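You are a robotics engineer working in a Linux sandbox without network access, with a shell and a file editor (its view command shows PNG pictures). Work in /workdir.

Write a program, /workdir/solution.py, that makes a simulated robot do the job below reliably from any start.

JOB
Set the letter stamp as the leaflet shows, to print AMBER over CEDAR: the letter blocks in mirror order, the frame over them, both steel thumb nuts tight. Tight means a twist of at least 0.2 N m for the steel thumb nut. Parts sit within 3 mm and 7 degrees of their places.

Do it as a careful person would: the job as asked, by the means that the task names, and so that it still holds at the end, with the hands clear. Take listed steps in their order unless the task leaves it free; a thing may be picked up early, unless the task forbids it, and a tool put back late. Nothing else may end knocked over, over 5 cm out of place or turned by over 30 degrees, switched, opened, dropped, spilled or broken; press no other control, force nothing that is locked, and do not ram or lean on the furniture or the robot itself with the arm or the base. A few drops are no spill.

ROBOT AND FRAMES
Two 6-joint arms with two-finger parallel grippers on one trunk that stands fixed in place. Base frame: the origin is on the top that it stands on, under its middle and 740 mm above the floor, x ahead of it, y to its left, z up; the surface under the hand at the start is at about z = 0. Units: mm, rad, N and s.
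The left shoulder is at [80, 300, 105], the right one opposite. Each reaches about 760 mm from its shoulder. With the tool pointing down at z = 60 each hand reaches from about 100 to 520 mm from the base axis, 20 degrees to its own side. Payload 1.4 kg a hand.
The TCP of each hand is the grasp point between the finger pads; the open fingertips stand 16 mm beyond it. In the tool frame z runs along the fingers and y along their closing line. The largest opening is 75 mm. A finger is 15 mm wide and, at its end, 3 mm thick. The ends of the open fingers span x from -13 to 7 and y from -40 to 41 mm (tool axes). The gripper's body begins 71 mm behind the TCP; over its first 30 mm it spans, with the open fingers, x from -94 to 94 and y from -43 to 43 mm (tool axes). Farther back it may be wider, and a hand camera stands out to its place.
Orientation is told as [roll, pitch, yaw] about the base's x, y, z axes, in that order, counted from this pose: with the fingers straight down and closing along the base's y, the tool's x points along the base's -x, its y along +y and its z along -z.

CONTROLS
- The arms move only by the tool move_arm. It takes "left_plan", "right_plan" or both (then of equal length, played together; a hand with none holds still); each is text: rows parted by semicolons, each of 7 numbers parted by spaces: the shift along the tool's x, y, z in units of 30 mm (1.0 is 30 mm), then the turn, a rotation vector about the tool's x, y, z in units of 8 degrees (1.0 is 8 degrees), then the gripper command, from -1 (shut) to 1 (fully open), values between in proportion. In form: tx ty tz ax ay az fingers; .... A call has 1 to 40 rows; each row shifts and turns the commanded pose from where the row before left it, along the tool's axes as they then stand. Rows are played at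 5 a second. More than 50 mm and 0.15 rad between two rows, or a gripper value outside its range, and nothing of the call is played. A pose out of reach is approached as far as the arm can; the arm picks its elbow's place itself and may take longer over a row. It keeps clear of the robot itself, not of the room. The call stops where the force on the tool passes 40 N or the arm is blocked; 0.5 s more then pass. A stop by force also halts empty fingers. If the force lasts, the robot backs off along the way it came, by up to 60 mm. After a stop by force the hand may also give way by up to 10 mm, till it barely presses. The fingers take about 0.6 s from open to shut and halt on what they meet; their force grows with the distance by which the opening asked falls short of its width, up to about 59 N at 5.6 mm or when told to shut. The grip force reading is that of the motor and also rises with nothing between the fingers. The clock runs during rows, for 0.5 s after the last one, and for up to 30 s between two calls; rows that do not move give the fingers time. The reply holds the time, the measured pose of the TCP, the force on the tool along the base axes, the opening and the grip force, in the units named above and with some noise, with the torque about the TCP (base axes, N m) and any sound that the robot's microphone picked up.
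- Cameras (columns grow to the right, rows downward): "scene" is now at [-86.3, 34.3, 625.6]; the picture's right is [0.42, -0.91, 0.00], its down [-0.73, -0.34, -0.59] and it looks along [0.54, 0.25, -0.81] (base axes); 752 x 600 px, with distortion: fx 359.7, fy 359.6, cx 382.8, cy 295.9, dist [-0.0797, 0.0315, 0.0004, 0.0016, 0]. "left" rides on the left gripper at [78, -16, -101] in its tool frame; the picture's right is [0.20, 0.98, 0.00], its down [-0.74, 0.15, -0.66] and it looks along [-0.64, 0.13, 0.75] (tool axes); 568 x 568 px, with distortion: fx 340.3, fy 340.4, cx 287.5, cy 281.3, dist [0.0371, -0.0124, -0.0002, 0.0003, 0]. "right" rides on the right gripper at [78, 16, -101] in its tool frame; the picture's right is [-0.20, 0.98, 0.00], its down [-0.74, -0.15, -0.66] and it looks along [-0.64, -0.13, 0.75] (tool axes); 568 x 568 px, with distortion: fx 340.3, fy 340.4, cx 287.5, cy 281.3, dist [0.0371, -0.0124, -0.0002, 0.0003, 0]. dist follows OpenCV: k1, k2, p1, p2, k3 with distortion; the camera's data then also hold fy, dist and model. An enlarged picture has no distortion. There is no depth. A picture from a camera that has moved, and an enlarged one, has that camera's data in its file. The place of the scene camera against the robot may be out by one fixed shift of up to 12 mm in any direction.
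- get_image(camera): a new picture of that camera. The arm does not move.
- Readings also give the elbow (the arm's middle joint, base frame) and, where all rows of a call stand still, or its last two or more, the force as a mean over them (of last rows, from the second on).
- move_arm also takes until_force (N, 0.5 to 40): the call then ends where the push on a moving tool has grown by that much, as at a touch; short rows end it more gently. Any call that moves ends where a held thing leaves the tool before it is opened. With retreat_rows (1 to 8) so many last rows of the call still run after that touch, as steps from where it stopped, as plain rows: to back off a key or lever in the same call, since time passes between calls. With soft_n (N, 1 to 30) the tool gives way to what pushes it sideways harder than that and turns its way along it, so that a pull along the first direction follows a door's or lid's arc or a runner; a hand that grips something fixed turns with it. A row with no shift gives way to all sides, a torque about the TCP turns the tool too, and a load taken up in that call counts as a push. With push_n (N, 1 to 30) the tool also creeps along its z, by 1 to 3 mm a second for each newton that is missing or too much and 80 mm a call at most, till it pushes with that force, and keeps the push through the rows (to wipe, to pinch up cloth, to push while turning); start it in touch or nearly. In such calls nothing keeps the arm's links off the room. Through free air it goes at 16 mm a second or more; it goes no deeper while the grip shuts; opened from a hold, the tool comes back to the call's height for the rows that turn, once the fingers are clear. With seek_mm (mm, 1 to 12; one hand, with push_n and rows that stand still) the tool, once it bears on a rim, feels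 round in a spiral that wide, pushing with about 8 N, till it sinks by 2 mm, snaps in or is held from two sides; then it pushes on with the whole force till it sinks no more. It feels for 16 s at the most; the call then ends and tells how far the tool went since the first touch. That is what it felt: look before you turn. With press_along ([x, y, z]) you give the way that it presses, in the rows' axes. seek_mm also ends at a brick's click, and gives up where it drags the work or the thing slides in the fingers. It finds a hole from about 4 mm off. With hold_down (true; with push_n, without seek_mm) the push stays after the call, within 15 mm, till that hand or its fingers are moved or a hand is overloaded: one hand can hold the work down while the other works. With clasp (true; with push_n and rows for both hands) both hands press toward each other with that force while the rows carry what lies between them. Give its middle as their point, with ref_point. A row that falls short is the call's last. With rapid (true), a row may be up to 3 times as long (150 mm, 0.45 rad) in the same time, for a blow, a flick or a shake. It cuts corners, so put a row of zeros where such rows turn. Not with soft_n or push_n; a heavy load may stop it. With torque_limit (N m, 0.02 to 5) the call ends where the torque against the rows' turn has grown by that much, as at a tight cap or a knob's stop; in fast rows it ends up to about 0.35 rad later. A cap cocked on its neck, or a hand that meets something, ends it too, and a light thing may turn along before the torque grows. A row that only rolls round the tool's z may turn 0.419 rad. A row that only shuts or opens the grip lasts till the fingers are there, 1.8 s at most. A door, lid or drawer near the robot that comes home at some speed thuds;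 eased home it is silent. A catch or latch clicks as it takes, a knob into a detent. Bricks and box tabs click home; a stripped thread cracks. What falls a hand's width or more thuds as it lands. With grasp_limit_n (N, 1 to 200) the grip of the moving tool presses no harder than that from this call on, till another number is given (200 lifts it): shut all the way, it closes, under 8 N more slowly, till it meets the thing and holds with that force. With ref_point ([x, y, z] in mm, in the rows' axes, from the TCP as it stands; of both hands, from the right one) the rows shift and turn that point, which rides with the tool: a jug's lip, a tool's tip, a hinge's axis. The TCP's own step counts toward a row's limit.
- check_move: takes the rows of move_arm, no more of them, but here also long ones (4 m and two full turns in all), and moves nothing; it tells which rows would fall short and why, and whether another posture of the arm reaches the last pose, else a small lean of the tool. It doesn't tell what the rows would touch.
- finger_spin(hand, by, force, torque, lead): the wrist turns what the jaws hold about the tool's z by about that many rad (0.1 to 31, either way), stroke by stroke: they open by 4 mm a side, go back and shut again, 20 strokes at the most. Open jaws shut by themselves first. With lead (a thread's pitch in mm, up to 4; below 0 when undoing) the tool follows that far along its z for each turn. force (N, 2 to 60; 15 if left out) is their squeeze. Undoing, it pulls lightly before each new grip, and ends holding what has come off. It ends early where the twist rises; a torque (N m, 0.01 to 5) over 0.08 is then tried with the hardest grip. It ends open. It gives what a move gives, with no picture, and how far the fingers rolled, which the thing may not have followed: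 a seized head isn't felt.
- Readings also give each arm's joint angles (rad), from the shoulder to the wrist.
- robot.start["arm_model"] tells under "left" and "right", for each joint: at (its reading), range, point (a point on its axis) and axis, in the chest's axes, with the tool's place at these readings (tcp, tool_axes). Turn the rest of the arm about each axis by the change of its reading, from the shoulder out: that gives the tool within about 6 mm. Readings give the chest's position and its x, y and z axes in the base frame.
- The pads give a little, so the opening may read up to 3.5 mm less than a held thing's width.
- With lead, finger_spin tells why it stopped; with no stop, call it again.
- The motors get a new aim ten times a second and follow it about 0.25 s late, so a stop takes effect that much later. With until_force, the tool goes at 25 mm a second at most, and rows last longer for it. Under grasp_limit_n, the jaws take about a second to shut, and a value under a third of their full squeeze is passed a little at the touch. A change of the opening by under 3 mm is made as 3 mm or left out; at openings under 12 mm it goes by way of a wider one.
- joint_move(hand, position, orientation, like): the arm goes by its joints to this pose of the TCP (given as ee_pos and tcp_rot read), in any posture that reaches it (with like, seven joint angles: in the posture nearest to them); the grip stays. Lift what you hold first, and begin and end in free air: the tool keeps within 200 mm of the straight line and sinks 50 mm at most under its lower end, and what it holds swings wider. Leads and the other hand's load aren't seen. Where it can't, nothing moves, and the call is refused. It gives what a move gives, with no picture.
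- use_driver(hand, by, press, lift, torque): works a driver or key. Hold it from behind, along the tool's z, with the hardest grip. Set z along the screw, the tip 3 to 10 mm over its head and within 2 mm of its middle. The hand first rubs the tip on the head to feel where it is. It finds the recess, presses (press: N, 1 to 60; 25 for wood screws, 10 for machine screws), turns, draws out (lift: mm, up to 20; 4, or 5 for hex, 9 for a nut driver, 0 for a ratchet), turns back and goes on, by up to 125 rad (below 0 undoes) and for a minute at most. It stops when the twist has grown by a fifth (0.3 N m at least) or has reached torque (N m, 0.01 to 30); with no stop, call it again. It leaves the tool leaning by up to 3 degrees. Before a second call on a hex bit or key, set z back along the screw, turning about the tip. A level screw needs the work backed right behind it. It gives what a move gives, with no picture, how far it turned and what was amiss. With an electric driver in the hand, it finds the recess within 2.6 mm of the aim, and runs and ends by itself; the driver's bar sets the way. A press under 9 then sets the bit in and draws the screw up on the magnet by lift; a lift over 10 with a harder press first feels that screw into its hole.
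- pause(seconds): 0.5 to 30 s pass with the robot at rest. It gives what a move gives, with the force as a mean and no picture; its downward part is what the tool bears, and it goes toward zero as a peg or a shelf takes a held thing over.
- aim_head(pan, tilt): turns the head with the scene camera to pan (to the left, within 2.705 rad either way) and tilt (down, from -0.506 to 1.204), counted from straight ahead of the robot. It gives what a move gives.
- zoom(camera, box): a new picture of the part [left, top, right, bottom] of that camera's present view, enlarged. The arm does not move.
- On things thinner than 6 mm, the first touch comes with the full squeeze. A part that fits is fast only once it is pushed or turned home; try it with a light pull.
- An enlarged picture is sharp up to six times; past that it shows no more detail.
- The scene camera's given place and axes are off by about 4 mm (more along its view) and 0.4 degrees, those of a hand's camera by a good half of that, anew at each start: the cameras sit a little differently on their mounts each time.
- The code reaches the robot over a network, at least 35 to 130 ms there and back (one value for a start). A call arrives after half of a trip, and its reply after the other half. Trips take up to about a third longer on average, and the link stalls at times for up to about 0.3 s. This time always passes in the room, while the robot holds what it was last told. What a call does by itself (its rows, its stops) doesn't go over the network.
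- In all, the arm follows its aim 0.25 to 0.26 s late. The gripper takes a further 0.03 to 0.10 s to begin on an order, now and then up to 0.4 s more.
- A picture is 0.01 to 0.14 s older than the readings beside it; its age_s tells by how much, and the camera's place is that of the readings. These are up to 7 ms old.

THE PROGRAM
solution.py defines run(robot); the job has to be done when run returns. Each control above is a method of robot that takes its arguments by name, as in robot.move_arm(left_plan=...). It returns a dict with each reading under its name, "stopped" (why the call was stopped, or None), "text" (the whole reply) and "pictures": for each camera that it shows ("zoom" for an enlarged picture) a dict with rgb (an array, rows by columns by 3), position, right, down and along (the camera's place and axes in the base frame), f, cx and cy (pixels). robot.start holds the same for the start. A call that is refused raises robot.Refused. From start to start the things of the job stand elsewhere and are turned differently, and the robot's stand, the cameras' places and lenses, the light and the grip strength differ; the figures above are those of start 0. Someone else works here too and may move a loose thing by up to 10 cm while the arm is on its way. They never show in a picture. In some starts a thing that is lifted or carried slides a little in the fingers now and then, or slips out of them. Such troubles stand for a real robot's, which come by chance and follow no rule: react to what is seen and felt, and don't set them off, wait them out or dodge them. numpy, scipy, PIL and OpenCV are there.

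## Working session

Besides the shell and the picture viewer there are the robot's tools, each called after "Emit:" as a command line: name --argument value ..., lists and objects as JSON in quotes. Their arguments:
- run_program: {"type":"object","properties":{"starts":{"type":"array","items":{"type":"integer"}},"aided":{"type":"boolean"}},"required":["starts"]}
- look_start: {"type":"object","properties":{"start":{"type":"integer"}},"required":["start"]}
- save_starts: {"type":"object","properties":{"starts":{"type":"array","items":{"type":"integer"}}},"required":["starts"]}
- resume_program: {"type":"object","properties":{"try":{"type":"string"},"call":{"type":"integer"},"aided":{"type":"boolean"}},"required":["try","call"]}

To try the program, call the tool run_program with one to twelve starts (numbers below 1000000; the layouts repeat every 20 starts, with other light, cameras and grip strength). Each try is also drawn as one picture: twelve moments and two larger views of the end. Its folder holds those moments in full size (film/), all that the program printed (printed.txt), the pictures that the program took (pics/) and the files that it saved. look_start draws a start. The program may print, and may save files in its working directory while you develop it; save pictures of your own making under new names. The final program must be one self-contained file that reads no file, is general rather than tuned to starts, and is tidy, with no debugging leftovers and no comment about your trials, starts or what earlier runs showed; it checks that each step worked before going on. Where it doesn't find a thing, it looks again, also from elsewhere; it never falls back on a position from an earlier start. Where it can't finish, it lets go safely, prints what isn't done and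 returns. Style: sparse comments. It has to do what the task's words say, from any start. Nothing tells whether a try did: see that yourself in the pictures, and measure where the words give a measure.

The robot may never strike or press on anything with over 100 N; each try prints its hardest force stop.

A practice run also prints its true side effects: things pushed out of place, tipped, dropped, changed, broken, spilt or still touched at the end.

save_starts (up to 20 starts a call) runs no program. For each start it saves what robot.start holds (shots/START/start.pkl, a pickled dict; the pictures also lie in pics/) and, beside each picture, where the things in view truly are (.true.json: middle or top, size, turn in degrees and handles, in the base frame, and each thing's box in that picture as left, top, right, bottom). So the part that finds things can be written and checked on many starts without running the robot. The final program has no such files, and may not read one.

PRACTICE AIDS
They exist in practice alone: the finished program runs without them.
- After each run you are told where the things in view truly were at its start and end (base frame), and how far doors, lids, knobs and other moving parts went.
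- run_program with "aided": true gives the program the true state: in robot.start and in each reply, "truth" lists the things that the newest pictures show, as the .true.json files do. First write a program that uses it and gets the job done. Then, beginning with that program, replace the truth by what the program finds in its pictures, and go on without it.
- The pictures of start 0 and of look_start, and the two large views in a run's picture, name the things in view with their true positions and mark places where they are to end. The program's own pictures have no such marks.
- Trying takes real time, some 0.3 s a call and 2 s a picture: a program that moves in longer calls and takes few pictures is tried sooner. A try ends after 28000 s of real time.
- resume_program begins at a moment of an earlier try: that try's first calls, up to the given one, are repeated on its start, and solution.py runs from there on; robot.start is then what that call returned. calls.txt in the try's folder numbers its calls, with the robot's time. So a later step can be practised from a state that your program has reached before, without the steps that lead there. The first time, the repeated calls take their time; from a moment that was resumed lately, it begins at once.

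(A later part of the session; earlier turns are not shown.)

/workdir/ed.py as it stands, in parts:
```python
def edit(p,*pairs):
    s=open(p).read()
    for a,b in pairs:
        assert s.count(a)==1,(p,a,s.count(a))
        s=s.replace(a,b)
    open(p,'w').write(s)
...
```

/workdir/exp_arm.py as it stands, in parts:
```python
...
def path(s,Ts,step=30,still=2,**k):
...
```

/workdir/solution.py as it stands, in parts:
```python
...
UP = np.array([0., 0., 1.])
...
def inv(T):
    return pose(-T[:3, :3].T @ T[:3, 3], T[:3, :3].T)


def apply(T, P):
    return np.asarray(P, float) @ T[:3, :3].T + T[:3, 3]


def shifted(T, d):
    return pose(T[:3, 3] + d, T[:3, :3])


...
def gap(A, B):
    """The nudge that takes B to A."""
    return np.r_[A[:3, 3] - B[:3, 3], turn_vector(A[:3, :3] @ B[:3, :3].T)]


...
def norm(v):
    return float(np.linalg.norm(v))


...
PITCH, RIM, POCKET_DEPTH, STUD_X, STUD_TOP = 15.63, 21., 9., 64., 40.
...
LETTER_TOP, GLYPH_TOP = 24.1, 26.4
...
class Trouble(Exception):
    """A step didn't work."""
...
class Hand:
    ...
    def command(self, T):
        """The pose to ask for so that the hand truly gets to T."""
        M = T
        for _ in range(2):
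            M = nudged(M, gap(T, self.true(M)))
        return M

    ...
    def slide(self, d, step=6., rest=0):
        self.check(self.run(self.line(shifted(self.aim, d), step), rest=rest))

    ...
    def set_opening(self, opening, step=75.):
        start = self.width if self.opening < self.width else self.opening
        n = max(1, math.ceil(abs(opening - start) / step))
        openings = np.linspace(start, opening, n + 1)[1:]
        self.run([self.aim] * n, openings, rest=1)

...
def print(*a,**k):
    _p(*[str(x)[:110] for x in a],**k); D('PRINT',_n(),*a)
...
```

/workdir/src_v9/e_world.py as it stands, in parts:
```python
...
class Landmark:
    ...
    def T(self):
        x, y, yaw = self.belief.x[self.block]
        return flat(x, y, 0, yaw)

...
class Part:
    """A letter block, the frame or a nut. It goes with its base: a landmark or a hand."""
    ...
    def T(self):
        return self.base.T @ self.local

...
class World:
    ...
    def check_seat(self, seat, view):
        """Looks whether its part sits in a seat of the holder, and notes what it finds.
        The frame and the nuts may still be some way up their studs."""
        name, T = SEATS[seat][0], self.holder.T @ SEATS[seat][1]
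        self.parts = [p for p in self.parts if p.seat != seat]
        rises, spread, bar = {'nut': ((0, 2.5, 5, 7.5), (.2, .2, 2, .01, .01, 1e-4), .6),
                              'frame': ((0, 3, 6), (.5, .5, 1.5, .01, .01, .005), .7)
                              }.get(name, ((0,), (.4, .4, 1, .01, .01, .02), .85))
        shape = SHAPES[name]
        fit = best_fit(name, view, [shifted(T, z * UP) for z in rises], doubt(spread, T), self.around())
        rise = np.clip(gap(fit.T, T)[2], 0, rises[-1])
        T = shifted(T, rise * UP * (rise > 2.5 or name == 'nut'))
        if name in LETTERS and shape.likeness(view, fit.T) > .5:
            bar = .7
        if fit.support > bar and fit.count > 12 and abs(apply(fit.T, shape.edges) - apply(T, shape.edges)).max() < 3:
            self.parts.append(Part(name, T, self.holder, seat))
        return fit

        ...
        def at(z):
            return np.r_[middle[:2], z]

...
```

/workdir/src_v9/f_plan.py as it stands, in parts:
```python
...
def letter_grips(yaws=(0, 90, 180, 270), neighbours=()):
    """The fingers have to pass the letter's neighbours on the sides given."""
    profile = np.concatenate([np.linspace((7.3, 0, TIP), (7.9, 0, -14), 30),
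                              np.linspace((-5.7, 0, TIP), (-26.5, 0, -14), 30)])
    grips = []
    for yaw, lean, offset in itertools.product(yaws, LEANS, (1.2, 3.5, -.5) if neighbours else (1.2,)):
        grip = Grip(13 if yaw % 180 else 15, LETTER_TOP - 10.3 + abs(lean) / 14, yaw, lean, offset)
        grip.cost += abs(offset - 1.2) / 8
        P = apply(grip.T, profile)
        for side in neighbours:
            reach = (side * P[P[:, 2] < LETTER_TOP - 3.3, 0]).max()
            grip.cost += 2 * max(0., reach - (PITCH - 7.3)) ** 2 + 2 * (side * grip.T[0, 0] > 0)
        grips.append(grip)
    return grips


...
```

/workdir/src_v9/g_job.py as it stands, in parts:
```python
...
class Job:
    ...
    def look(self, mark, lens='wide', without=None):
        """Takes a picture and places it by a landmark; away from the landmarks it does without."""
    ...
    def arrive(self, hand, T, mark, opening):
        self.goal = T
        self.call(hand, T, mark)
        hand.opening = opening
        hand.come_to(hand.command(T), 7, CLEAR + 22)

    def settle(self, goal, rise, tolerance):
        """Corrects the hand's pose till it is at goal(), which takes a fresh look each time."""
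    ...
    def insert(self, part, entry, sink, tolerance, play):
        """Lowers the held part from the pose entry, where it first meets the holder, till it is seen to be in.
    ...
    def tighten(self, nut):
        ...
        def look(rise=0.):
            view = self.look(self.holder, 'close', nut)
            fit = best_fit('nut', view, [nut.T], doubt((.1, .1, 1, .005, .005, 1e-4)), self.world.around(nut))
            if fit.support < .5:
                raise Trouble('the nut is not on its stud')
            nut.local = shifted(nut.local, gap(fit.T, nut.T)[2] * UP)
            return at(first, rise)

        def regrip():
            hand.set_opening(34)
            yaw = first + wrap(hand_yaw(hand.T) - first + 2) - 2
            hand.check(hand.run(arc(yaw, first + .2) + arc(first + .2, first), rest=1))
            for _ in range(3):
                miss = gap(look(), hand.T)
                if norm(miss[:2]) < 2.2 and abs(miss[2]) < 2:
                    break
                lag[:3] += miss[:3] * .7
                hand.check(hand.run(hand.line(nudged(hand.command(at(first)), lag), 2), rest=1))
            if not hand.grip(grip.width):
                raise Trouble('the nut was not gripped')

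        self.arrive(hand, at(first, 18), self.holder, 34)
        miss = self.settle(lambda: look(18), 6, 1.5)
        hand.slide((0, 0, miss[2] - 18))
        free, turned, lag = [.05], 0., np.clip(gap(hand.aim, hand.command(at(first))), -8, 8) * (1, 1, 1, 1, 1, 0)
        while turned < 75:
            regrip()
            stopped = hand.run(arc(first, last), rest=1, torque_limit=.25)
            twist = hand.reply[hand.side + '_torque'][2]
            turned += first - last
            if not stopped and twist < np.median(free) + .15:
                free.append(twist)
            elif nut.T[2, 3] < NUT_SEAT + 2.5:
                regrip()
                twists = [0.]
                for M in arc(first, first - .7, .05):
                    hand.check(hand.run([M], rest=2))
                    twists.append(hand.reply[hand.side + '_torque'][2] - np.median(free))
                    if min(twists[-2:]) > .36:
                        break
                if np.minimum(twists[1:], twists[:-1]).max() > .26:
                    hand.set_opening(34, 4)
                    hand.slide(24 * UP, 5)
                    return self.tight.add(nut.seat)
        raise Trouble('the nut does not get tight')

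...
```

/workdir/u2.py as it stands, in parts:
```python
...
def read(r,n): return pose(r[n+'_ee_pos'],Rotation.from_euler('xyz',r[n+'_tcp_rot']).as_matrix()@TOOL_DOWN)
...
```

```bash
cd /workdir && cat ex.sh rc.sh sm.sh devlog.py; ls -d */ | tail -30; ls runs 2>/dev/null | tail -10
```

```text
#!/bin/sh
# ex.sh run from to : log lines of these calls
awk -v a=$2 -v b=$3 '{ if (match($0,/\[[0-9]+\]/) && RSTART<4) n=substr($0,RSTART+1,RLENGTH-2)+0; else if ($1 ~ /^(RIGHT|TAKE|SET|PRINT|DOWN|TIGHT|STOP)$/) n=$2+0; if (n>=a && n<=b) print }' runs/$1/dev.txt | grep -v "\] seat [0-9] " | sed 's/array//g; s/np.float64//g; s/  */ /g; s/(the readings.*//; s/([(]*\[/[/g; s/\[ /[/g' | cut -c1-${4:-130}
#!/bin/sh
# rc.sh run from to : recovery lines
awk -v a=$2 -v b=$3 '{ if (match($0,/\[[0-9]+\]/) && RSTART<4) n=substr($0,RSTART+1,RLENGTH-2)+0; else if ($1 ~ /^(RIGHT|TAKE|SET|PRINT|DOWN|TIGHT|STOP|DROP|TRUTH)$/) n=$2+0; if (n>=a && n<=b) print }' runs/$1/dev.txt | grep "tumbled\|RIGHT\|touch\|PRINT\|TAKE.*fallen\|STOP\|DROP\|TRUTH\|^SET${4:+\\|$4}" | sed 's/array//g; s/  */ /g; s/fallen letter/FL/; s/Looking again: //; s/\([0-9]\)\.[0-9]*\([],]\| *\]\)/\1\2/g; s/(the readings.*//' | cut -c1-125
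#!/bin/sh
for r in "$@"; do echo; printf "== $r "; awk '/^   try/{n++} /^TAKE/{printf "%s",substr($4,1,1)} /^DOWN/{printf "{down %s %s %s}",$2,$3,$5; n=0} /^SET/{printf "%s%s ",$3,(n>1?"(" n ")":""); n=0} /\] stroke/{printf "."} /^TIGHT/{printf "T "} /^RIGHT/{printf "<up %s %s>",$2,$4} /^PRINT|STOP|HEARD|REFUSED/{print "\n   " substr($0,1,110)}' runs/$r/dev.txt; done; echo


import pickle, time as _time
np.set_printoptions(precision=2,suppress=True,linewidth=200)
_LOG=open('dev.txt','w')
def D(*a): _p(*a,file=_LOG,flush=True)
_p=print
def print(*a,**k):
    _p(*[str(x)[:110] for x in a],**k); D('PRINT',_n(),*a)
U6=np.array([1,1,1,57.3,57.3,57.3])
ARM_MODEL={'left': {'at': [0.00419, 0.43459, 0.0, 1.26693, 1.43484, 1.56573, 0.00855], 'range': [[-2.58309, 3.01942], [-1.53589, 2.05949], [0.0, 0.0], [0.03491, 3.05433], [-1.53589, 1.53589], [0.03491, 3.10669], [-2.05949, 2.05949]], 'point': [[60.0, 300.0, -40.9], [80.0, 299.9, 0.0], [80.0, 299.9, 0.0], [191.2, 299.4, 239.5], [441.9, 298.4, 267.0], [481.8, 298.2, 193.2], [442.5, 298.2, 157.7]], 'axis': [[0.0, 0.0, -1.0], [0.0042, 1.0, 0.0], [0.0, 0.0, 0.0], [0.0042, 1.0, 0.0], [0.0042, 1.0, 0.0], [1.0, -0.0042, 0.0052], [-0.0051, 0.005, 1.0]], 'slides': [False, False, False, False, False, False, False], 'tcp': [399.1, 297.4, 26.5], 'tool_axes': [[-1.0, -0.0045, -0.0051], [-0.0044, 1.0, -0.0051], [0.0051, -0.005, -1.0]]}, 'right': {'at': [0.00384, 0.43406, 0.0, 1.27077, 1.43292, 1.56661, 0.00803], 'range': [[-2.58309, 3.01942], [-1.53589, 2.05949], [0.0, 0.0], [0.03491, 3.05433], [-1.53589, 1.53589], [0.03491, 3.10669], [-2.05949, 2.05949]], 'point': [[60.0, -300.0, -40.9], [80.0, -299.9, 0.0], [80.0, -299.9, 0.0], [191.0, -299.5, 239.6], [441.8, -298.5, 266.3], [481.6, -298.3, 192.4], [442.3, -298.4, 157.0]], 'axis': [[0.0, 0.0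, 1.0], [-0.0039, 1.0, 0.0], [0.0, 0.0, 0.0], [-0.0039, 1.0, 0.0], [-0.0039, 1.0, 0.0], [-1.0, -0.0039, -0.0038], [0.0037, 0.0042, -1.0]], 'slides': [False, False, False, False, False, False, False], 'tcp': [398.7, -297.6, 25.8], 'tool_axes': [[-1.0, 0.0042, -0.0037], [0.0042, 1.0, 0.0043], [0.0037, 0.0042, -1.0]]}}
class Logged:
    def __init__(s,robot):
        s._r=robot; s.start=dict({'arm_model':ARM_MODEL},**robot.start); s.Refused=robot.Refused; s.log=[('start',{},s.strip(robot.start))]; s.pics=0
    def strip(s,r):
        r=dict(r); r['pictures']={c:{k:v for k,v in p.items() if k!='rgb'} for c,p in r.get('pictures',{}).items()}
        return r
    def __getattr__(s,n):
        def f(**k):
            try: r=getattr(s._r,n)(**k)
            except s._r.Refused as e:
                s.log.append((n,k,{'refused':str(e)})); D('REFUSED',n,e); raise
            s.log.append((n,k,s.strip(r)))
            if r.get('pictures'): s.pics+=1
            if r.get('stopped') or 'out of reach' in r['text']: D('  STOP',len(s.log)-1,r.get('stopped'),r['text'][:150].replace('\n',' | '))
            for line in r['text'].split('\n'):
                if 'sound' in line.lower() or 'heard' in line.lower(): D('  HEARD',len(s.log)-1,line)
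            return r
        return f
_R=[None]; _FITS=[]
def _n(): return len(_R[0].log)-1
def _wrap(cls,name,after):
    old=getattr(cls,name,None)
    if old is None: return
    def new(self,*a,**k):
        r=old(self,*a,**k); after(self,r,*a,**k); return r
    setattr(cls,name,new)
_sight=World.sight
def sight(self,eye,view,mark,without=None):
    L=mark.T; V=eye.place(view).T; t=_time.process_time(); r=_sight(self,eye,view,mark,without)
    D('  [%d] sight'%_n(),getattr(eye,'side','head'),mark.name,None if r is None else (gap(r.T,L)*U6,round(r.support,2),r.count),round(_time.process_time()-t,1))
    _FITS.append((_n(),view.T,view.lens,getattr(eye,'width',None),[(p.name,p.T) for p in self.parts+[self.holder,self.tray]],eye.T))
    return r
World.sight=sight
def _note(self,view,hand,extra=()):
    if _FITS and _FITS[-1][0]==_n(): _FITS.pop()
    _FITS.append((_n(),view.T,view.lens,getattr(hand,'width',None),[(p.name,p.T) for p in self.parts+[self.holder,self.tray]],getattr(hand,'T',None)))
def _inh(self,r,part,view,standing=False):
    D('  [%d] in_hand'%_n(),part.name,'standing' if standing else '',gap(part.local,part.gripped)*U6,round(r.support,2),r.count); _note(self,view,part.base)
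_wrap(World,'in_hand',_inh)
def _seat(self,r,seat,view):
    ok=self.seated(seat) is not None
    if ok or r.support>.55 or view.lens=='close': D('  [%d] seat'%_n(),seat,SEATS[seat][0],ok,gap(r.T,self.holder.T@SEATS[seat][1])*U6,round(r.support,2),r.count,round(SHAPES[SEATS[seat][0]].likeness(view,r.T),2) if seat<10 else '')
_wrap(World,'check_seat',_seat)
_find=World.find
def find(self,part,view):
    T=part.T; t=_time.process_time(); _find(self,part,view); D('  [%d] find'%_n(),part.name,gap(part.T,T)*U6,round(_time.process_time()-t,1))
World.find=find
def _gather(self,r,view,*a):
    D('  [%d] gather'%_n(),''.join(p.name if len(p.name)==1 else '?' if p.name in FALLEN else p.name[0] for p in self.parts),dict(self.missing())); _note(self,view,None)
_wrap(World,'gather',_gather)
def _survey(self,r,*a):
    D('  survey',' '.join('%s(%.1f,%.1f,%.1f,%.0f)'%(p.name,*p.T[:3,3],deg(yaw_of(p.T))) for p in self.parts+[self.holder,self.tray]))
_wrap(World,'survey',_survey)
def tilt_of(T): return math.acos(min(1., max(-1., T[2, 2])))
_IN=[None]
def _ran(s,r,poses,openings=None,rest=0,**o):
    f=s.reply[s.side+'_wrist_force']; t=s.reply[s.side+'_torque'][2]
    if 'torque_limit' in o: D('  [%d] stroke'%_n(),str(r)[:30],f,t,s.width)
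    elif _IN[0]=='tighten' and rest==2 and len(poses)==1: D('  [%d] twist'%_n(),t)
    elif _IN[0]=='lay_down' and rest==2: D('  [%d] touch'%_n(),f[2])
_wrap(Hand,'run',_ran)
def _slid(s,r,d,step=6.,rest=0):
    if _IN[0]=='insert' and step==1.5 and np.ndim(d) and not isinstance(d,np.ndarray): D('   try',_n(),s.reply[s.side+'_wrist_force'])
_wrap(Hand,'slide',_slid)
def _inside(name):
    old=getattr(Job,name)
    def new(self,*a,**k):
        _IN[0]=name
        try: return old(self,*a,**k)
        finally: _IN[0]=None
    setattr(Job,name,new)
for _k in ('insert','tighten','lay_down'): _inside(_k)
_route=Planner.route
_take=Job.take
def take(self,hand,part,grip):
    D('TAKE',_n(),part.name,hand.side,'lean %.0f'%deg(math.acos(-grip.T[2,2]))); _take(self,hand,part,grip)
Job.take=take
_sd=Job.set_down
def set_down(self,part,*a):
    D('DOWN',_n(),part.name,'slid %.1f'%part.slid()); _sd(self,part,*a)
Job.set_down=set_down
def _tum(s,r,name,view,middle,half,part=None):
    r=r[0] if r else (0,None)
    if r[0] or part: D('  [%d] tumbled'%_n(),name,round(r[0],2),None if r[1] is None else (r[1][:3,3],round(deg(tilt_of(r[1])))))
    if part and r[1] is not None: _FITS.append((_n(),view.T,view.lens,_FITS[-1][3],[(p.name,r[1] if p is part else p.T) for p in s.parts+[s.holder,s.tray]],_FITS[-1][5]))
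_wrap(World,'tumbled',_tum)
_wrap(Planner,'righting',lambda s,r,part,b:D('RIGHT',_n(),part.name,*([] if not r.hand else [r.hand.side,'cost %.1f'%r.cost,'w',r.grip.width,'phi',r.grip.lean,'pick',(part.T@r.grip.T)[2,:3],'put',(r.goal@r.grip.T)[2,:3],'at',r.goal[:3,3],'tilt %.0f'%deg(tilt_of(r.goal))])))
_wrap(Job,'leave',lambda s,r,part,*a:D('SET',_n(),part.name))
_wrap(Job,'tighten',lambda s,r,*a:D('TIGHT',_n()))
_wrap(World,'orient',lambda s,r,v:D('  [%d] orient'%_n(),s.oriented,deg(yaw_of(s.holder.T))))
_wrap(Job,'settle',lambda s,r,*a,**k:D('  [%d] settled'%_n(),r*U6))
_wrap(Hand,'find_fingers',lambda s,r:D('fingers',s.side,r,gap(s.mount,np.eye(4))*U6))
_wrap(Hand,'grip',lambda s,r,*a,**k:D('  [%d] grip'%_n(),s.width,r))
_run=run
def run(robot):
    r=_R[0]=Logged(robot)
    try: _run(r)
    finally:
        pickle.dump(r.log,open('log.pkl','wb')); pickle.dump(_FITS,open('fits.pkl','wb'))
        _p('calls',len(r.log),'pics',r.pics)
pics/
runs/
shots/
src/
src_old/
src_v2/
src_v3/
src_v4/
src_v5/
src_v6/
src_v7/
src_v8/
src_v9/
start0/
045_start20
046_start20
047_start49
047_start50
047_start51
047_start52
047_start53
047_start54
047_start55
047_start56
```

```bash
cd /workdir && ./ex.sh 047_start52 140 192 150; ls runs/047_start52/pics | sed -n 40,75p | tr '\n' ' '
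```

```text
 [140] sight left tray [0.26, -0.09, 0.09, -0.02, -0.08, 0.03]), 0.94, 356) 0.2
 [140] find C [0. -0.1 0. 0. 0. -0.04] 0.8
 [140] settled [0.13 0.35 0.42 0.12 0.15 0.03]
 [142] grip 14.2 True
 [143] sight left tray [-0.83, -0.74, -0.05, 0.06, -0.01, -0.02]), 0.96, 339) 0.2
 [144] in_hand C standing [0.02 0.23 -0.09 -0.02 0.12 -0.13] 0.86 53
 [147] sight left holder [0.75, -0.05, 1.31, 0.12, -0.16, -0.03]), 0.95, 252) 0.1
 [148] sight left holder [-0.11, -0.03, 0.47, -0.19, 0.21, 0.05]), 0.97, 309) 0.2
 [148] in_hand C [0.28 -0.01 -0.17 -0.01 0.7 -0.01] 0.95 52
 [150] sight left holder [-0.42, -0.1 , -0.03, -0.03, -0.01, -0.02]), 0.93, 318) 0.2
 [150] in_hand C [0.49 -0.03 -0.29 -0. 1.03 -0.02] 0.95 52
 [150] settled [-0.15 -0.06 -3.27 -0.22 -0.05 -0.08]
 try 151 [-0.3, 0.2, 1.3]
 [152] sight left holder [0.03, 0.22, -0.16, -0.11, -0.1 , -0.06]), 0.97, 320) 0.2
 [152] in_hand C [0.46 -0.04 -0.36 -0. 0.95 -0.03] 0.94 32
 [155] sight left holder [-0.04, -0.42, 1.15, -0.11, -0.07, -0.04]), 0.93, 321) 0.2
SET 155 C
 [158] sight right tray [12.61, 1.56, 2.64, 2.03, 0.48, -2.53]), 0.8, 247) 5.7
TAKE 158 E right lean 0
 [160] sight right tray [-0.65, 0.8 , 0.23, -0.16, -0.21, 0.01]), 0.79, 176) 0.3
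 [160] find E [0.08 0.01 0. -0. 0. -0.21] 0.8
 [162] sight right tray [-0.07, 0.42, 0.16, 0. , -0.11, 0. ]), 0.83, 176) 0.3
 [162] find E [0.03 0.08 0. 0. -0. 0.47] 0.9
 [162] settled [0.94 0.46 1.74 0.03 -0.24 0.73]
 [164] grip 14.1 True
 [165] sight right tray [-0.47, 0.75, -0.06, 0.1 , -0.09, 0.04]), 0.83, 169) 0.3
 [166] in_hand E standing [0.1 -0.31 -0.06 -0.05 0.11 0.11] 0.87 68
 [169] sight right holder [2.21, -2.05, 1.24, 0.5 , -0.05, -0.18]), 0.89, 177) 0.4
 [170] sight right holder [-0.11, -0.16, 0.32, -0.06, 0.2 , 0.03]), 0.88, 269) 0.7
 [170] in_hand E [0.26 -0.02 -0.1 -0.09 0.85 0.01] 0.85 68
 [172] sight right holder [0.33, -0.06, 0.3 , -0.07, 0.28, -0.02]), 0.9, 238) 0.2
 [172] in_hand E [0.33 0. -0.23 -0.14 0.96 0.02] 0.91 57
 [172] settled [-0.06 0.43 -2.12 0.14 -0.01 0.14]
 try 173 [-3.0, 1.6, 17.5]
 [174] sight right holder [-0.61, -0.19, -1.45, -0.1 , 0.4 , -0. ]), 0.91, 211) 0.2
 [174] in_hand E [0.3 -0.02 -0.35 -0.16 0.8 0. ] 0.86 50
 [176] sight right holder [0.21, 0.09, 0.12, -0.07, 0.05, -0.07]), 0.86, 242) 0.5
 [176] in_hand E [0.35 0.01 -0.45 -0.17 0.72 0.01] 0.87 56
 [178] sight right holder [0.18, -0.3 , -0.18, -0.06, 0.05, -0.02]), 0.88, 242) 0.6
 [178] in_hand E [0.32 0.03 -0.57 -0.16 0.49 0.02] 0.83 55
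 [180] sight right holder [-0.3 , 0.34, 0.09, 0.02, 0.07, -0. ]), 0.88, 231) 0.5
 [180] in_hand E [-0.82 0.16 -0.97 -0.21 -2.84 0.02] 0.86 53
 [182] sight right holder [0.57, 0.3 , 1.01, 0.11, -0.05, 0.04]), 0.85, 227) 0.6
 [182] in_hand E [-0.85 0.16 -1.01 -0.24 -2.78 0.03] 0.9 46
 [184] sight right holder [0.11, -0.19, 0.23, 0.08, 0. , 0.02]), 0.86, 236) 0.5
 [184] in_hand E [-0.81 0.2 -0.99 -0.29 -2.69 0.04] 0.91 51
 [184] settled [0.82 -0.54 1.13 -0.21 -0.35 -0.18]
 try 185 [-2.1, 2.8, 17.4]
 [186] sight right holder [-0.2 , -0.45, -0.81, -0.01, 0.1 , -0.01]), 0.87, 231) 0.5
 [186] in_hand E [-0.88 0.21 -1.16 -0.31 -2.9 0.05] 0.94 44
 [188] sight right holder [-0.11, 0.46, 0.87, 0.06, 0.01, 0.04]), 0.87, 234) 0.5
 [188] in_hand E [-0.85 0.28 -1.11 -0.39 -2.86 0.09] 0.9 53
 [190] sight right holder [0.4 , -0.09, 0.11, 0.07, -0.01, -0.01]), 0.88, 234) 0.5
 [190] in_hand E [-0.86 0.3 -1.22 -0.46 -3. 0.1 ] 0.92 51
 [190] settled [0.39 0.19 0.65 0.13 -0.02 0.03]
 try 191 [-1.0, 3.1, 16.6]
 [192] sight right holder [-0.15, -0.22, -0.54, 0.04, 0.02, 0.02]), 0.89, 230) 0.6
 [192] in_hand E [-0.81 0.24 -1.25 -0.54 -2.88 0.11] 0.89 45
038_zoom.png 041_zoom.json 041_zoom.png 043_zoom.json 043_zoom.png 046_zoom.json 046_zoom.png 049_zoom.json 049_zoom.png 052_left.json 052_left.png 054_left.json 054_left.png 057_left.json 057_left.png 060_left.json 060_left.png 061_zoom.json 061_zoom.png 066_left.json 066_left.png 067_zoom.json 067_zoom.png 069_zoom.json 069_zoom.png 072_zoom.json 072_zoom.png 074_zoom.json 074_zoom.png 077_zoom.json 077_zoom.png 080_zoom.json 080_zoom.png 083_left.json 083_left.png 085_left.json 
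```

```bash
cd /workdir && cat multi.py | head -40; cat /tmp/q10.py; sed -n 1,80p src/c_parts.py
```

```text
"""multi.py scale half cols run:idx ... (negative idx: no overlay)"""
from show import *
scale=float(sys.argv[1]); half=int(sys.argv[2]); cols=int(sys.argv[3]); ims=[]; run=None
for a in sys.argv[4:]:
    if ':' in a: run,a=a.split(':')
    ims.append(show('runs/'+run,abs(int(a)),scale,half,int(a)>0))
sheet(ims,'/tmp/a.png',cols,[a[-6:] for a in sys.argv[4:]])
import pickle,numpy as np,sys
exec(open('show.py').read().split("if __name__")[0])
np.set_printoptions(precision=1,suppress=True,linewidth=170)
log=pickle.load(open('/workdir/runs/%s/log.pkl'%sys.argv[1],'rb')); s=sys.argv[4]
def Mof(r): return pose(r[s+'_ee_pos'],Rotation.from_euler('xyz',r[s+'_tcp_rot']).as_matrix()@TOOL_DOWN)
aim=Mof(log[0][2])
for i in range(1,int(sys.argv[3])):
    n,k,r=log[i]
    if n!='move_arm' or s+'_plan' not in k: continue
    rows=np.array([[float(x) for x in row.split()] for row in k[s+'_plan'].split(';')])
    for row in rows: aim=aim@pose(row[:3]*30,turn(row[3:6]*rad(8)))
    if i>=int(sys.argv[2]): print(i,len(rows),'aim',aim[:3,3],'M-aim',gap(Mof(r),aim)*(1,1,1,57.3,57.3,57.3),np.degrees(r[s+'_joint angles'])[[0,1,3,4,5,6]],(r['stopped'] or '')[:30],'OOR'*('out of reach' in r['text']))
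    if r['stopped'] or 'out of reach' in r['text']: aim=Mof(r)
print(log[607][2]['text'][:400]); print(log[609][2]['text'][:300])


# ---------------------------------------------------------------- the parts (origins: middle of the underside)

ROWS = (('AMBER', 17.03), ('CEDAR', -17.03))
PITCH, RIM, POCKET_DEPTH, STUD_X, STUD_TOP = 15.63, 21., 9., 64., 40.
HOLDER_HALF, TRAY_HALF, TRAY_FLOOR = (82., 36.), (159.7, 88.75), 6.2
RAILS, RAILS_AT = 18.2, (-60., 47.)
LETTER_TOP, GLYPH_TOP = 24.1, 26.4
FRAME_TOP, FRAME_HALF, FRAME_BAR = 5.5, (78.05, 29.65), 8.85
NUT_RADIUS, BOSS_RADIUS, NUT_BOSS, NUT_TOP, NUT_LEAD, NUT_SEAT = 12.2, 7.3, 4., 15.2, 6.5, 27.2
MIDDLE = {'letter': 13., 'nut': 9.6}
TIP = 14.8


# Outlines of the raised letters as they print, in tenths of a millimetre.
GLYPHS = {
    'A': '-13,62 -52,-62 -30,-62 -20,-30 20,-30 30,-62 52,-62 13,62 | 0,40 14,-10 -14,-10',
    'B': '-52,62 -52,-62 14,-62 39,-54 52,-30 47,-10 28,3 42,15 45,36 33,57 8,62'
         '| -26,42 10,42 20,35 20,21 8,13 -26,13 | -26,-7 14,-7 27,-17 27,-34 12,-42 -26,-42',
    'C': '3,62 -21,57 -40,43 -52,12 -50,-22 -37,-47 -18,-59 6,-62 30,-56 44,-44 52,-28 33,-19 21,-37 3,-42 '
         '-16,-35 -28,-13 -28,14 -17,35 2,42 21,37 31,23 50,28 41,48 25,59',
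    'D': '-52,62 -52,-62 0,-62 28,-54 46,-34 52,0 46,34 28,54 0,62'
         '| -27,42 -2,42 18,33 28,12 28,-12 18,-33 -2,-42 -27,-42',
    'E': '48,62 -52,62 -52,-62 52,-62 52,-42 -25,-42 -25,-9 43,-9 43,11 -25,11 -25,42 48,42',
    'K': '-52,62 -52,-62 -29,-62 -29,-17 -15,-5 26,-62 52,-62 2,9 48,62 23,62 -29,6 -29,62',
    'L': '-52,62 -52,-62 52,-62 52,-42 -23,-42 -23,62',
    'M': '-52,62 -52,-62 -33,-62 -33,38 -7,-62 7,-62 33,38 33,-62 52,-62 52,62 24,62 0,-27 -24,62',
    'P': '-52,62 -52,-62 -25,-62 -25,-18 12,-18 36,-12 50,7 51,33 37,55 10,62 | -25,42 8,42 22,35 25,22 21,9 8,2 -25,2',
    'R': '-52,62 -52,-62 -28,-62 -28,-15 -1,-15 26,-62 52,-62 22,-10 40,2 47,25 42,47 27,59 5,62'
         '| -28,42 6,42 19,37 23,24 19,11 6,5 -28,5',
    'T': '52,62 -52,62 -52,42 -13,42 -13,-62 13,-62 13,42 52,42',
}


class Letter(Shape):
    """A letter block: a foot, a narrower body and on it the black letter in mirror image."""

    FACE = np.array([(x, y, LETTER_TOP) for x in np.arange(-6, 6.1, .6) for y in np.arange(-6.9, 7, .6)])

    def __init__(self, outlines):
        half = [(9.9, .35), (9.95, 8.4), (7.4, 8.5), (7.4, LETTER_TOP - .2)]
        profile = half + [(-y, z) for y, z in half[::-1]]
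        edges = [((-6.45, y, z), (6.45, y, z)) for y, z in profile]
        for x in (-6.45, 6.45):
            edges += loop([(x, y, z) for y, z in profile])
        boxes = [((-6.45, -9.9, .35), (6.45, 9.9, 8.4)), ((-6.45, -7.4, .35), (6.45, 7.4, LETTER_TOP - .2))]
        spots = grid((-6.5, 6.5), (0,), 12, -1) + grid((0,), (-10, 10), 4, -1) + grid((0,), (0,), GLYPH_TOP, -1)
        super().__init__(edges, boxes, spots=spots)
        self.top = GLYPH_TOP
        self.rough = Shape(edges, boxes + [((-5.2, -6.2, 9), (5.2, 6.2, GLYPH_TOP))], spots=spots)
        rings = [np.array([p.split(',') for p in ring.split()], int) * (-1, 1) for ring in outlines.split('|')]
        self.mask = cv2.fillPoly(np.zeros((160, 160), np.uint8), [(ring + 80).astype(np.int32) for ring in rings], 1)
        self.core = cv2.erode(self.mask, np.ones((5, 5), np.uint8))
        self.walls = np.concatenate([loop(ring / 10) for ring in rings])

    def inked(self, P, eye, mask=None):
        """Whether the lines of sight through the points P cross the raised letter."""
        slope = (eye - P)[:, :2] / np.maximum(eye[2] - P[:, 2:], 1e-3)
        levels = np.linspace(LETTER_TOP, GLYPH_TOP, 5) - P[:, 2:]
        cells = np.clip(np.rint((P[:, None, :2] + slope[:, None] * levels[..., None]) * 10) + 80, 0, 159).astype(int)
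        return (self.mask if mask is None else mask)[cells[..., 1], cells[..., 0]].any(1)

    def hides(self, P, eye):
        return super().hides(P, eye) | self.inked(P, eye, self.core)

    def outline(self, eye):
        along = self.walls[:, 1] - self.walls[:, 0]
        facing = ((eye[:2] - self.walls[:, 0]) * along[:, ::-1] * (-1, 1)).sum(1) > 0
        z = np.where(facing, LETTER_TOP, GLYPH_TOP)[:, None, None] * np.ones((2, 1))
        return np.concatenate([self.edges, np.concatenate([self.walls, z], 2)])

    def likeness(self, view, T):
        """How well the top looks like this letter, up to 1."""
        P = self.FACE[view.shows(view.project(apply(T, self.FACE)), 4)]
        if len(P) < 100:
            return 0.
        uv = view.project(apply(T, P))
        if (view.sample(view.colour('brass'), uv) > 0).mean() > .5:
            return 0.
```

```bash
cd /workdir && ./py multi.py 1.0 150 4 047_start52:170 172 174 176 178 180 182 184 2>&1 | tail -3; ./py /tmp/q10.py 047_start52 167 187 right 2>&1 | head -14
```

```text
167 3 aim [406.1 -60.7  45.2] M-aim [ 0.3 -0.6 -0.8 -0.  -0.  -0.2] [ 38.4  40.8  67.3  70.9  88.2 -49.2]  
168 26 aim [217.8 -63.5  86.3] M-aim [ 0.2 -0.9  0.8 -0.2 -0.5 -0.4] [ 62.9   6.8 105.8  66.1  88.9 -56.6]  
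171 14 aim [220.6 -65.5  55.8] M-aim [ 0.5 -0.9  2.  -0.4 -0.3 -0.5] [ 61.3   7.4 111.6  59.   87.2 -58.3]  
173 9 aim [220.6 -65.5  44.7] M-aim [ 0.9 -1.8  6.3  0.  -0.5 -0.3] [ 61.2   7.4 113.3  57.1  87.2 -58.5]  
175 15 aim [219.9 -64.7  53.7] M-aim [ 0.6 -1.8  4.9 -0.2 -0.4 -0.3] [ 61.4   6.9 112.   58.9  87.1 -58.4]  
177 15 aim [220.4 -63.9  49.6] M-aim [-0.2 -1.   6.3  0.2 -0.3 -0.2] [ 61.5   7.7 111.7  58.7  87.  -58.3]  
179 16 aim [220.8 -64.6  48.6] M-aim [ 0.3 -1.2  4.9 -0.3 -0.6 -0. ] [ 61.7   8.2 111.9  58.5  87.8 -58.1]  
181 15 aim [220.4 -64.3  49.2] M-aim [ 0.9 -1.8  1.9 -0.2 -0.4 -0.5] [ 62.3   9.3 111.4  58.8  89.1 -56.9]  
183 15 aim [220.1 -63.6  51.5] M-aim [ 0.1 -1.4  1.9 -0.1 -0.3 -0.1] [ 63.1   9.5 110.7  59.6  89.8 -56.8]  
185 7 aim [220.1 -63.6  43.7] M-aim [-0.1 -1.4  6.1 -0.1 -0.4 -0.1] [ 63.2   9.6 111.5  58.6  90.  -56.8]  
1.91 times; it has an f, cx and cy of its own
clock: 1268.8
left_ee_pos: [185.8, -4.6, 53.4]
left_tcp_rot: [0.096, -0.001, -2.81]
```

View /tmp/a.png

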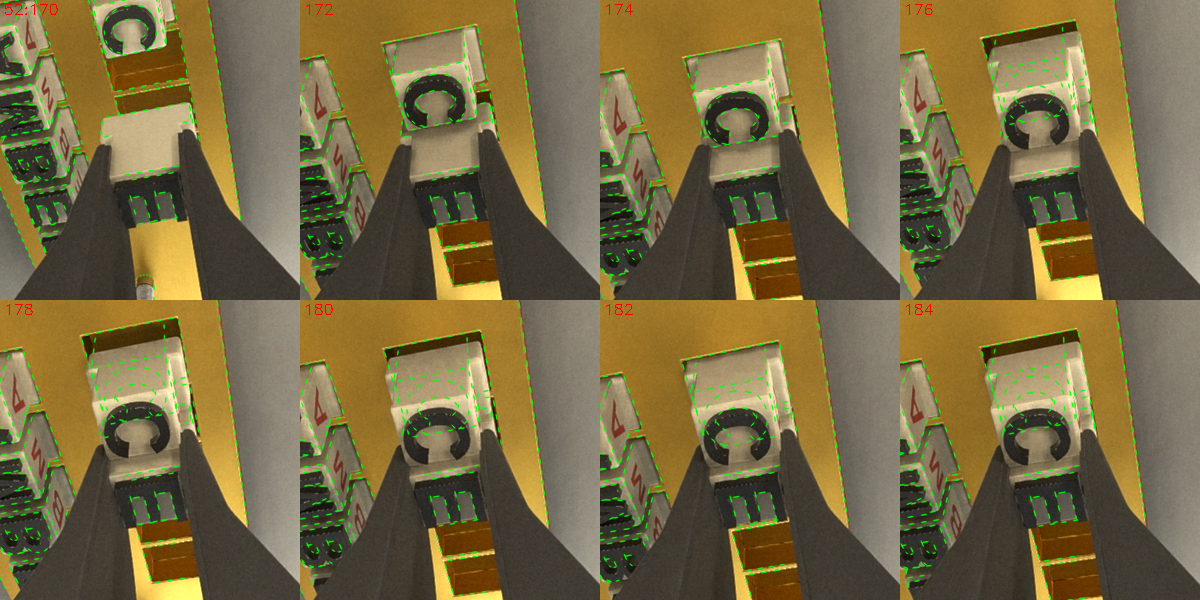

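```bash
cd /workdir && grep -n "TIGHT\|PRINT\|STOP\|stroke" runs/047_start53/dev.txt | sed 's/  */ /g' | cut -c1-140 | sed -n 1,40p
```

```text
391: [405] stroke None [-1.9, -1.2, -1.6] 0.06 24.8
394: [410] stroke None [-1.3, 0.5, -2.7] 0.0 24.4
397: [415] stroke None [0.5, 0.1, -1.8] 0.01 24.6
400: [420] stroke None [-0.7, 2.6, -0.8] 0.01 24.6
403: [425] stroke None [0.9, 3.2, 0.5] 0.04 24.4
406: [430] stroke None [3.3, 3.0, -0.1] 0.06 24.8
409: [435] stroke None [1.3, 1.2, -0.5] 0.05 24.1
412: [440] stroke None [2.6, 2.0, -0.7] 0.06 24.8
415: [445] stroke None [0.6, 0.7, -2.3] 0.06 24.4
418: [450] stroke None [1.4, 3.5, -0.3] -0.01 24.6
421: [455] stroke None [1.2, 2.3, 0.4] 0.05 24.6
424: [460] stroke None [-0.3, 0.9, -0.1] -0.01 24.4
427: [465] stroke None [0.0, 0.7, -1.3] 0.04 24.8
431: STOP 472 stopped in row 8 (right hand): the torque grew by the amount asked; the commanded pose is now the measured one clock: 1007.3 |
432: [472] stroke stopped in row 8 (right hand): [-0.1, 1.1, 0.4] -0.1 24.4
442:TIGHT 486
445:PRINT 488 Looking again: the nut is not where it was
482: [532] stroke None [0.3, 3.6, -2.1] 0.05 24.6
485: [537] stroke None [1.3, 2.4, -0.8] 0.02 24.1
489: [544] stroke None [1.1, 3.0, -0.4] 0.02 24.8
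492: [549] stroke None [1.8, 2.5, -1.3] 0.06 24.1
496: [556] stroke None [-0.3, 1.0, 0.6] 0.05 24.8
499: [561] stroke None [1.7, 5.1, -0.1] 0.09 24.1
502: [566] stroke None [0.8, 2.0, -1.2] 0.04 24.8
505: [571] stroke None [3.5, 6.4, 0.5] 0.05 24.4
508: [576] stroke None [2.7, 5.5, -1.2] 0.02 24.6
512: [583] stroke None [3.4, 5.6, 0.3] 0.06 24.6
515: [588] stroke None [2.2, 5.4, 0.1] 0.04 24.4
519: [595] stroke None [2.2, 4.8, 0.3] 0.06 24.8
522: [600] stroke None [3.7, 6.6, -0.3] 0.04 24.1
526: STOP 607 stopped in row 17 (right hand): the torque grew by the amount asked; the commanded pose is now the measured one clock: 1333.4 
527: [607] stroke stopped in row 17 (right hand) [-2.9, -4.1, 0.3] -0.14 24.8
532:PRINT 616 Looking again: the nut was not gripped
549: STOP 640 stopped in row 3 (left hand): the torque grew by the amount asked; the commanded pose is now the measured one clock: 1406.4 | 
550: [640] stroke stopped in row 3 (left hand): [3.3, -2.8, 2.8] -0.18 24.4
566:TIGHT 661
575:PRINT 672 Done: the stamp is set and both nuts are tight.
```

```bash
cd /workdir && ./ex.sh 047_start53 598 618 140; ./py /tmp/q10.py 047_start53 599 617 right 2>&1 | head -16; ./py multi.py 1.0 150 4 047_start53:603 605 610 612 2>&1 | tail -3
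```

```text
 [598] sight right holder [-0.12, 0.6 , 1.41, 0.29, 0.16, -0.28]), 0.93, 347) 0.1
 [599] grip 24.1 True
 [600] stroke None [3.7, 6.6, -0.3] 0.04 24.1
 [603] sight right holder [-0.11, 0.56, 1.24, 0.27, 0.11, -0.24]), 0.92, 323) 0.2
 [605] sight right holder [-0.28, 0.33, -0.01, 0.09, 0.1 , -0. ]), 0.93, 349) 0.1
 [606] grip 24.8 True
 STOP 607 stopped in row 17 (right hand): the torque grew by the amount asked; the commanded pose is now the measured one clock: 1333.4 | le
 [607] stroke stopped in row 17 (right hand) [-2.9, -4.1, 0.3] -0.14 24.8
 [610] sight right holder [-1.1 , -3.11, 1.96, -0.28, 0.33, -0.12]), 0.86, 177) 0.3
 [612] sight right holder [-0.99, -1.21, 0.79, -0.11, 0.17, -0.05]), 0.85, 162) 0.3
 [614] sight right holder [-2.3 , -16.61, 0.18, -0.1 , 0.38, 1.57]), 0.84, 182) 0.7
 [616] grip 0.0 False
PRINT 616 Looking again: the nut was not gripped
599 7 aim [255.6  98.2  61.1] M-aim [-8.1  2.2 -1.7  0.3 -0.6  1.7] [ 69.6  39.3  66.5  67.6  90.4 -53.1]  
600 23 aim [262.5  97.9  63.7] M-aim [-8.9  2.  -3.7  0.  -0.4  1.8] [58.7 31.5 79.5 62.5 90.4 99.8]  
601 2 aim [262.5  97.9  63.7] M-aim [-8.7  1.8 -3.1 -0.2 -0.5  1.8] [58.7 31.5 79.3 62.9 90.5 99.7]  
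602 28 aim [255.7  98.2  60.6] M-aim [-9.4  2.6 -0.1  0.4 -0.8  2.1] [ 69.8  39.   66.7  67.5  90.4 -53.3]  
604 2 aim [257.4  97.9  61.5] M-aim [-8.9  2.3  0.2  0.5 -0.6  1.9] [ 69.4  38.9  66.4  67.7  90.1 -53.3]  
606 7 aim [257.4  97.9  61.5] M-aim [-9.6  2.  -1.2  0.3 -0.7  1.8] [ 69.5  38.9  66.8  67.4  90.2 -53.2]  
607 23 aim [263.8  97.5  63. ] M-aim [-12.2   2.9  -5.4  -2.3  -3.9  43.4] [59.6 39.2 67.  67.5 90.  58.8] stopped in row 17 (right hand) 
608 2 aim [251.6 100.4  57.6] M-aim [ 0.9  0.9  1.6  0.1 -0.1 -0.1] [59.5 39.2 66.6 67.7 90.  58.8]  
609 22 aim [257.1  97.7  60.2] M-aim [-1.3 27.4  1.5  6.5  0.7  1.9] [ 68.4  40.3  64.   63.8  86.6 -53.8]  
611 13 aim [250.4  75.2  61. ] M-aim [ 4.7 48.6  3.7 11.2 -0.7  2.2] [ 68.2  34.9  72.8  56.   86.  -54.1]  
613 12 aim [243.8  55.2  60.5] M-aim [ 7.4 51.5  4.9 12.1 -1.3  2.3] [ 67.9  29.8  80.7  52.3  85.9 -54.6]  
615 19 aim [235.9  20.3  58.1] M-aim [ 8.9 61.3  8.6 14.3 -1.6  2.5] [ 67.   22.   92.2  46.6  84.8 -55.6]  
616 7 aim [235.9  20.3  58.1] M-aim [-1.  49.1  4.8 11.8  0.8  2.3] [ 67.1  21.7  92.6  49.7  83.7 -55.2]  
clock: 1333.4
left_ee_pos: [252.5, 351.9, 165.2]
left_tcp_rot: [0.004, -0.1, 0.263]
```

View /tmp/a.png

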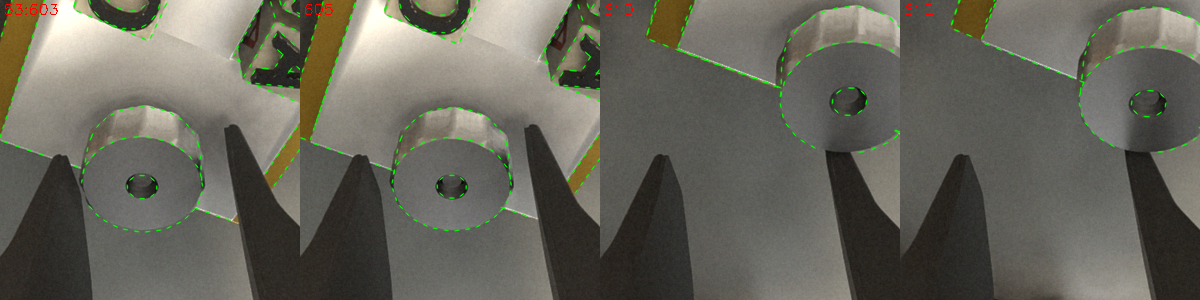

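```bash
cd /workdir && cat > /tmp/e1.py <<'EOF'
from ed import edit
edit('src/g_job.py',
("""        def regrip():
            hand.set_opening(34)
""", """        def straddle():
            self.arrive(hand, at(first, 18), self.holder, 34)
            miss = self.settle(lambda: look(18), 6, 1.5)
            hand.slide((0, 0, miss[2] - 18))
            lag[:5] = np.clip(gap(hand.aim, hand.command(at(first))), -8, 8)[:5]

        def release():
            hand.set_opening(34, 4)
            hand.slide(24 * UP, 5)

        def regrip():
            hand.set_opening(34)
"""),
("""                miss = gap(look(), hand.T)
                if norm(miss[:2]) < 2.2""", """                miss = gap(look(), hand.T)
                if norm(miss[:2]) > 10:
                    raise Trouble('the fingers have left the nut')
                if norm(miss[:2]) < 2.2"""),
("""        self.arrive(hand, at(first, 18), self.holder, 34)
        miss = self.settle(lambda: look(18), 6, 1.5)
        hand.slide((0, 0, miss[2] - 18))
        free, turned, lag = [.05], 0., np.clip(gap(hand.aim, hand.command(at(first))), -8, 8) * (1, 1, 1, 1, 1, 0)
""", """        free, turned, lag = [.05], 0., np.zeros(6)
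        straddle()
"""),
("""            turned += first - last
            if not stopped""", """            turned += first - last
            if stopped:
                release()
                straddle()
            if not stopped"""),
("""                    hand.set_opening(34, 4)
                    hand.slide(24 * UP, 5)
                    return self""", """                    release()
                    return self"""))
edit('src/e_world.py',
("""        rises, spread, bar = {'nut': ((0, 2.5, 5, 7.5), (.2, .2, 2, .01, .01, 1e-4), .6),
                              'frame': ((0, 3, 6), (.5, .5, 1.5, .01, .01, .005), .7)
                              }.get(name, ((0,), (.4, .4, 1, .01, .01, .02), .85))
""", """        rises, spread, bar, slack = {'nut': ((0, 2.5, 5, 7.5), (.2, .2, 2, .01, .01, 1e-4), .6, 3),
                                     'frame': ((0, 3, 6), (.5, .5, 1.5, .01, .01, .005), .7, 4)
                                     }.get(name, ((0,), (.4, .4, 1, .01, .01, .02), .85, 3))
"""),
("""        T = shifted(T, rise * UP * (rise > 2.5 or name == 'nut'))
""", """        astray = abs(apply(fit.T, shape.edges) - apply(T, shape.edges) - rise * UP).max()
"""),
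("""        if fit.support > bar and fit.count > 12 and abs(apply(fit.T, shape.edges) - apply(T, shape.edges)).max() < 3:
            self.parts.append(Part(name, T, self.holder, seat))
""", """        if fit.support > bar and fit.count > 12 and astray < slack:
            self.parts.append(Part(name, shifted(T, rise * UP * (rise > 2.5 or name == 'nut')), self.holder, seat))
"""))
edit('src/f_plan.py',
("(1.2, 3.5, -.5) if", "(1.2, 3.5, -1.2) if"),
("reach - (PITCH - 7.3))", "reach - (PITCH - 8.2))"))
EOF
PYTHONPATH=. ./py /tmp/e1.py && ./build.sh && cat > /tmp/t1.py <<'EOF'
import sys; sys.path.insert(0,'/workdir')
src=open('/workdir/solution.py').read().split('import pickle, time as _time')[0]
exec(src)
for side in (-1,1):
    for yaw in (0,):
        gs=letter_grips((yaw,),(side,))
        for g in gs:
            off=(inv(g.T)@np.array([0,0,LETTER_TOP-10.3+abs(g.lean)/14,1]))[0]
            print('camera side' if side*g.T[0,0]>0 else 'back side',g.lean,round(-off,1),round(g.cost,2), end=' | ')
            if abs(-off+1.2)<.01: print()
EOF
./py /tmp/t1.py
```

```text
camera side 0 1.2 4.95 | camera side 0 3.5 27.0 | camera side 0 -1.2 2.3 | 
camera side -7 1.2 10.32 | camera side -7 3.5 39.27 | camera side -7 -1.2 2.64 | 
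camera side 7 1.2 4.37 | camera side 7 3.5 24.27 | camera side 7 -1.2 2.64 | 
camera side -14 1.2 20.18 | camera side -14 3.5 56.32 | camera side -14 -1.2 3.85 | 
camera side 14 1.2 4.7 | camera side 14 3.5 22.24 | camera side 14 -1.2 3.66 | 
camera side -21 1.2 35.21 | camera side -21 3.5 87.39 | camera side -21 -1.2 8.57 | 
camera side 21 1.2 5.57 | camera side 21 3.5 19.42 | camera side 21 -1.2 5.36 | 
back side 0 1.2 8.74 | back side 0 3.5 0.29 | back side 0 -1.2 40.63 | 
back side -7 1.2 0.34 | back side -7 3.5 0.63 | back side -7 -1.2 11.9 | 
back side 7 1.2 16.78 | back side 7 3.5 1.31 | back side 7 -1.2 74.62 | 
back side -14 1.2 1.36 | back side -14 3.5 1.65 | back side -14 -1.2 2.46 | 
back side 14 1.2 40.54 | back side 14 3.5 11.28 | back side 14 -1.2 119.96 | 
back side -21 1.2 3.06 | back side -21 3.5 3.35 | back side -21 -1.2 3.36 | 
back side 21 1.2 101.79 | back side 21 3.5 33.05 | back side 21 -1.2 215.22 | 
```

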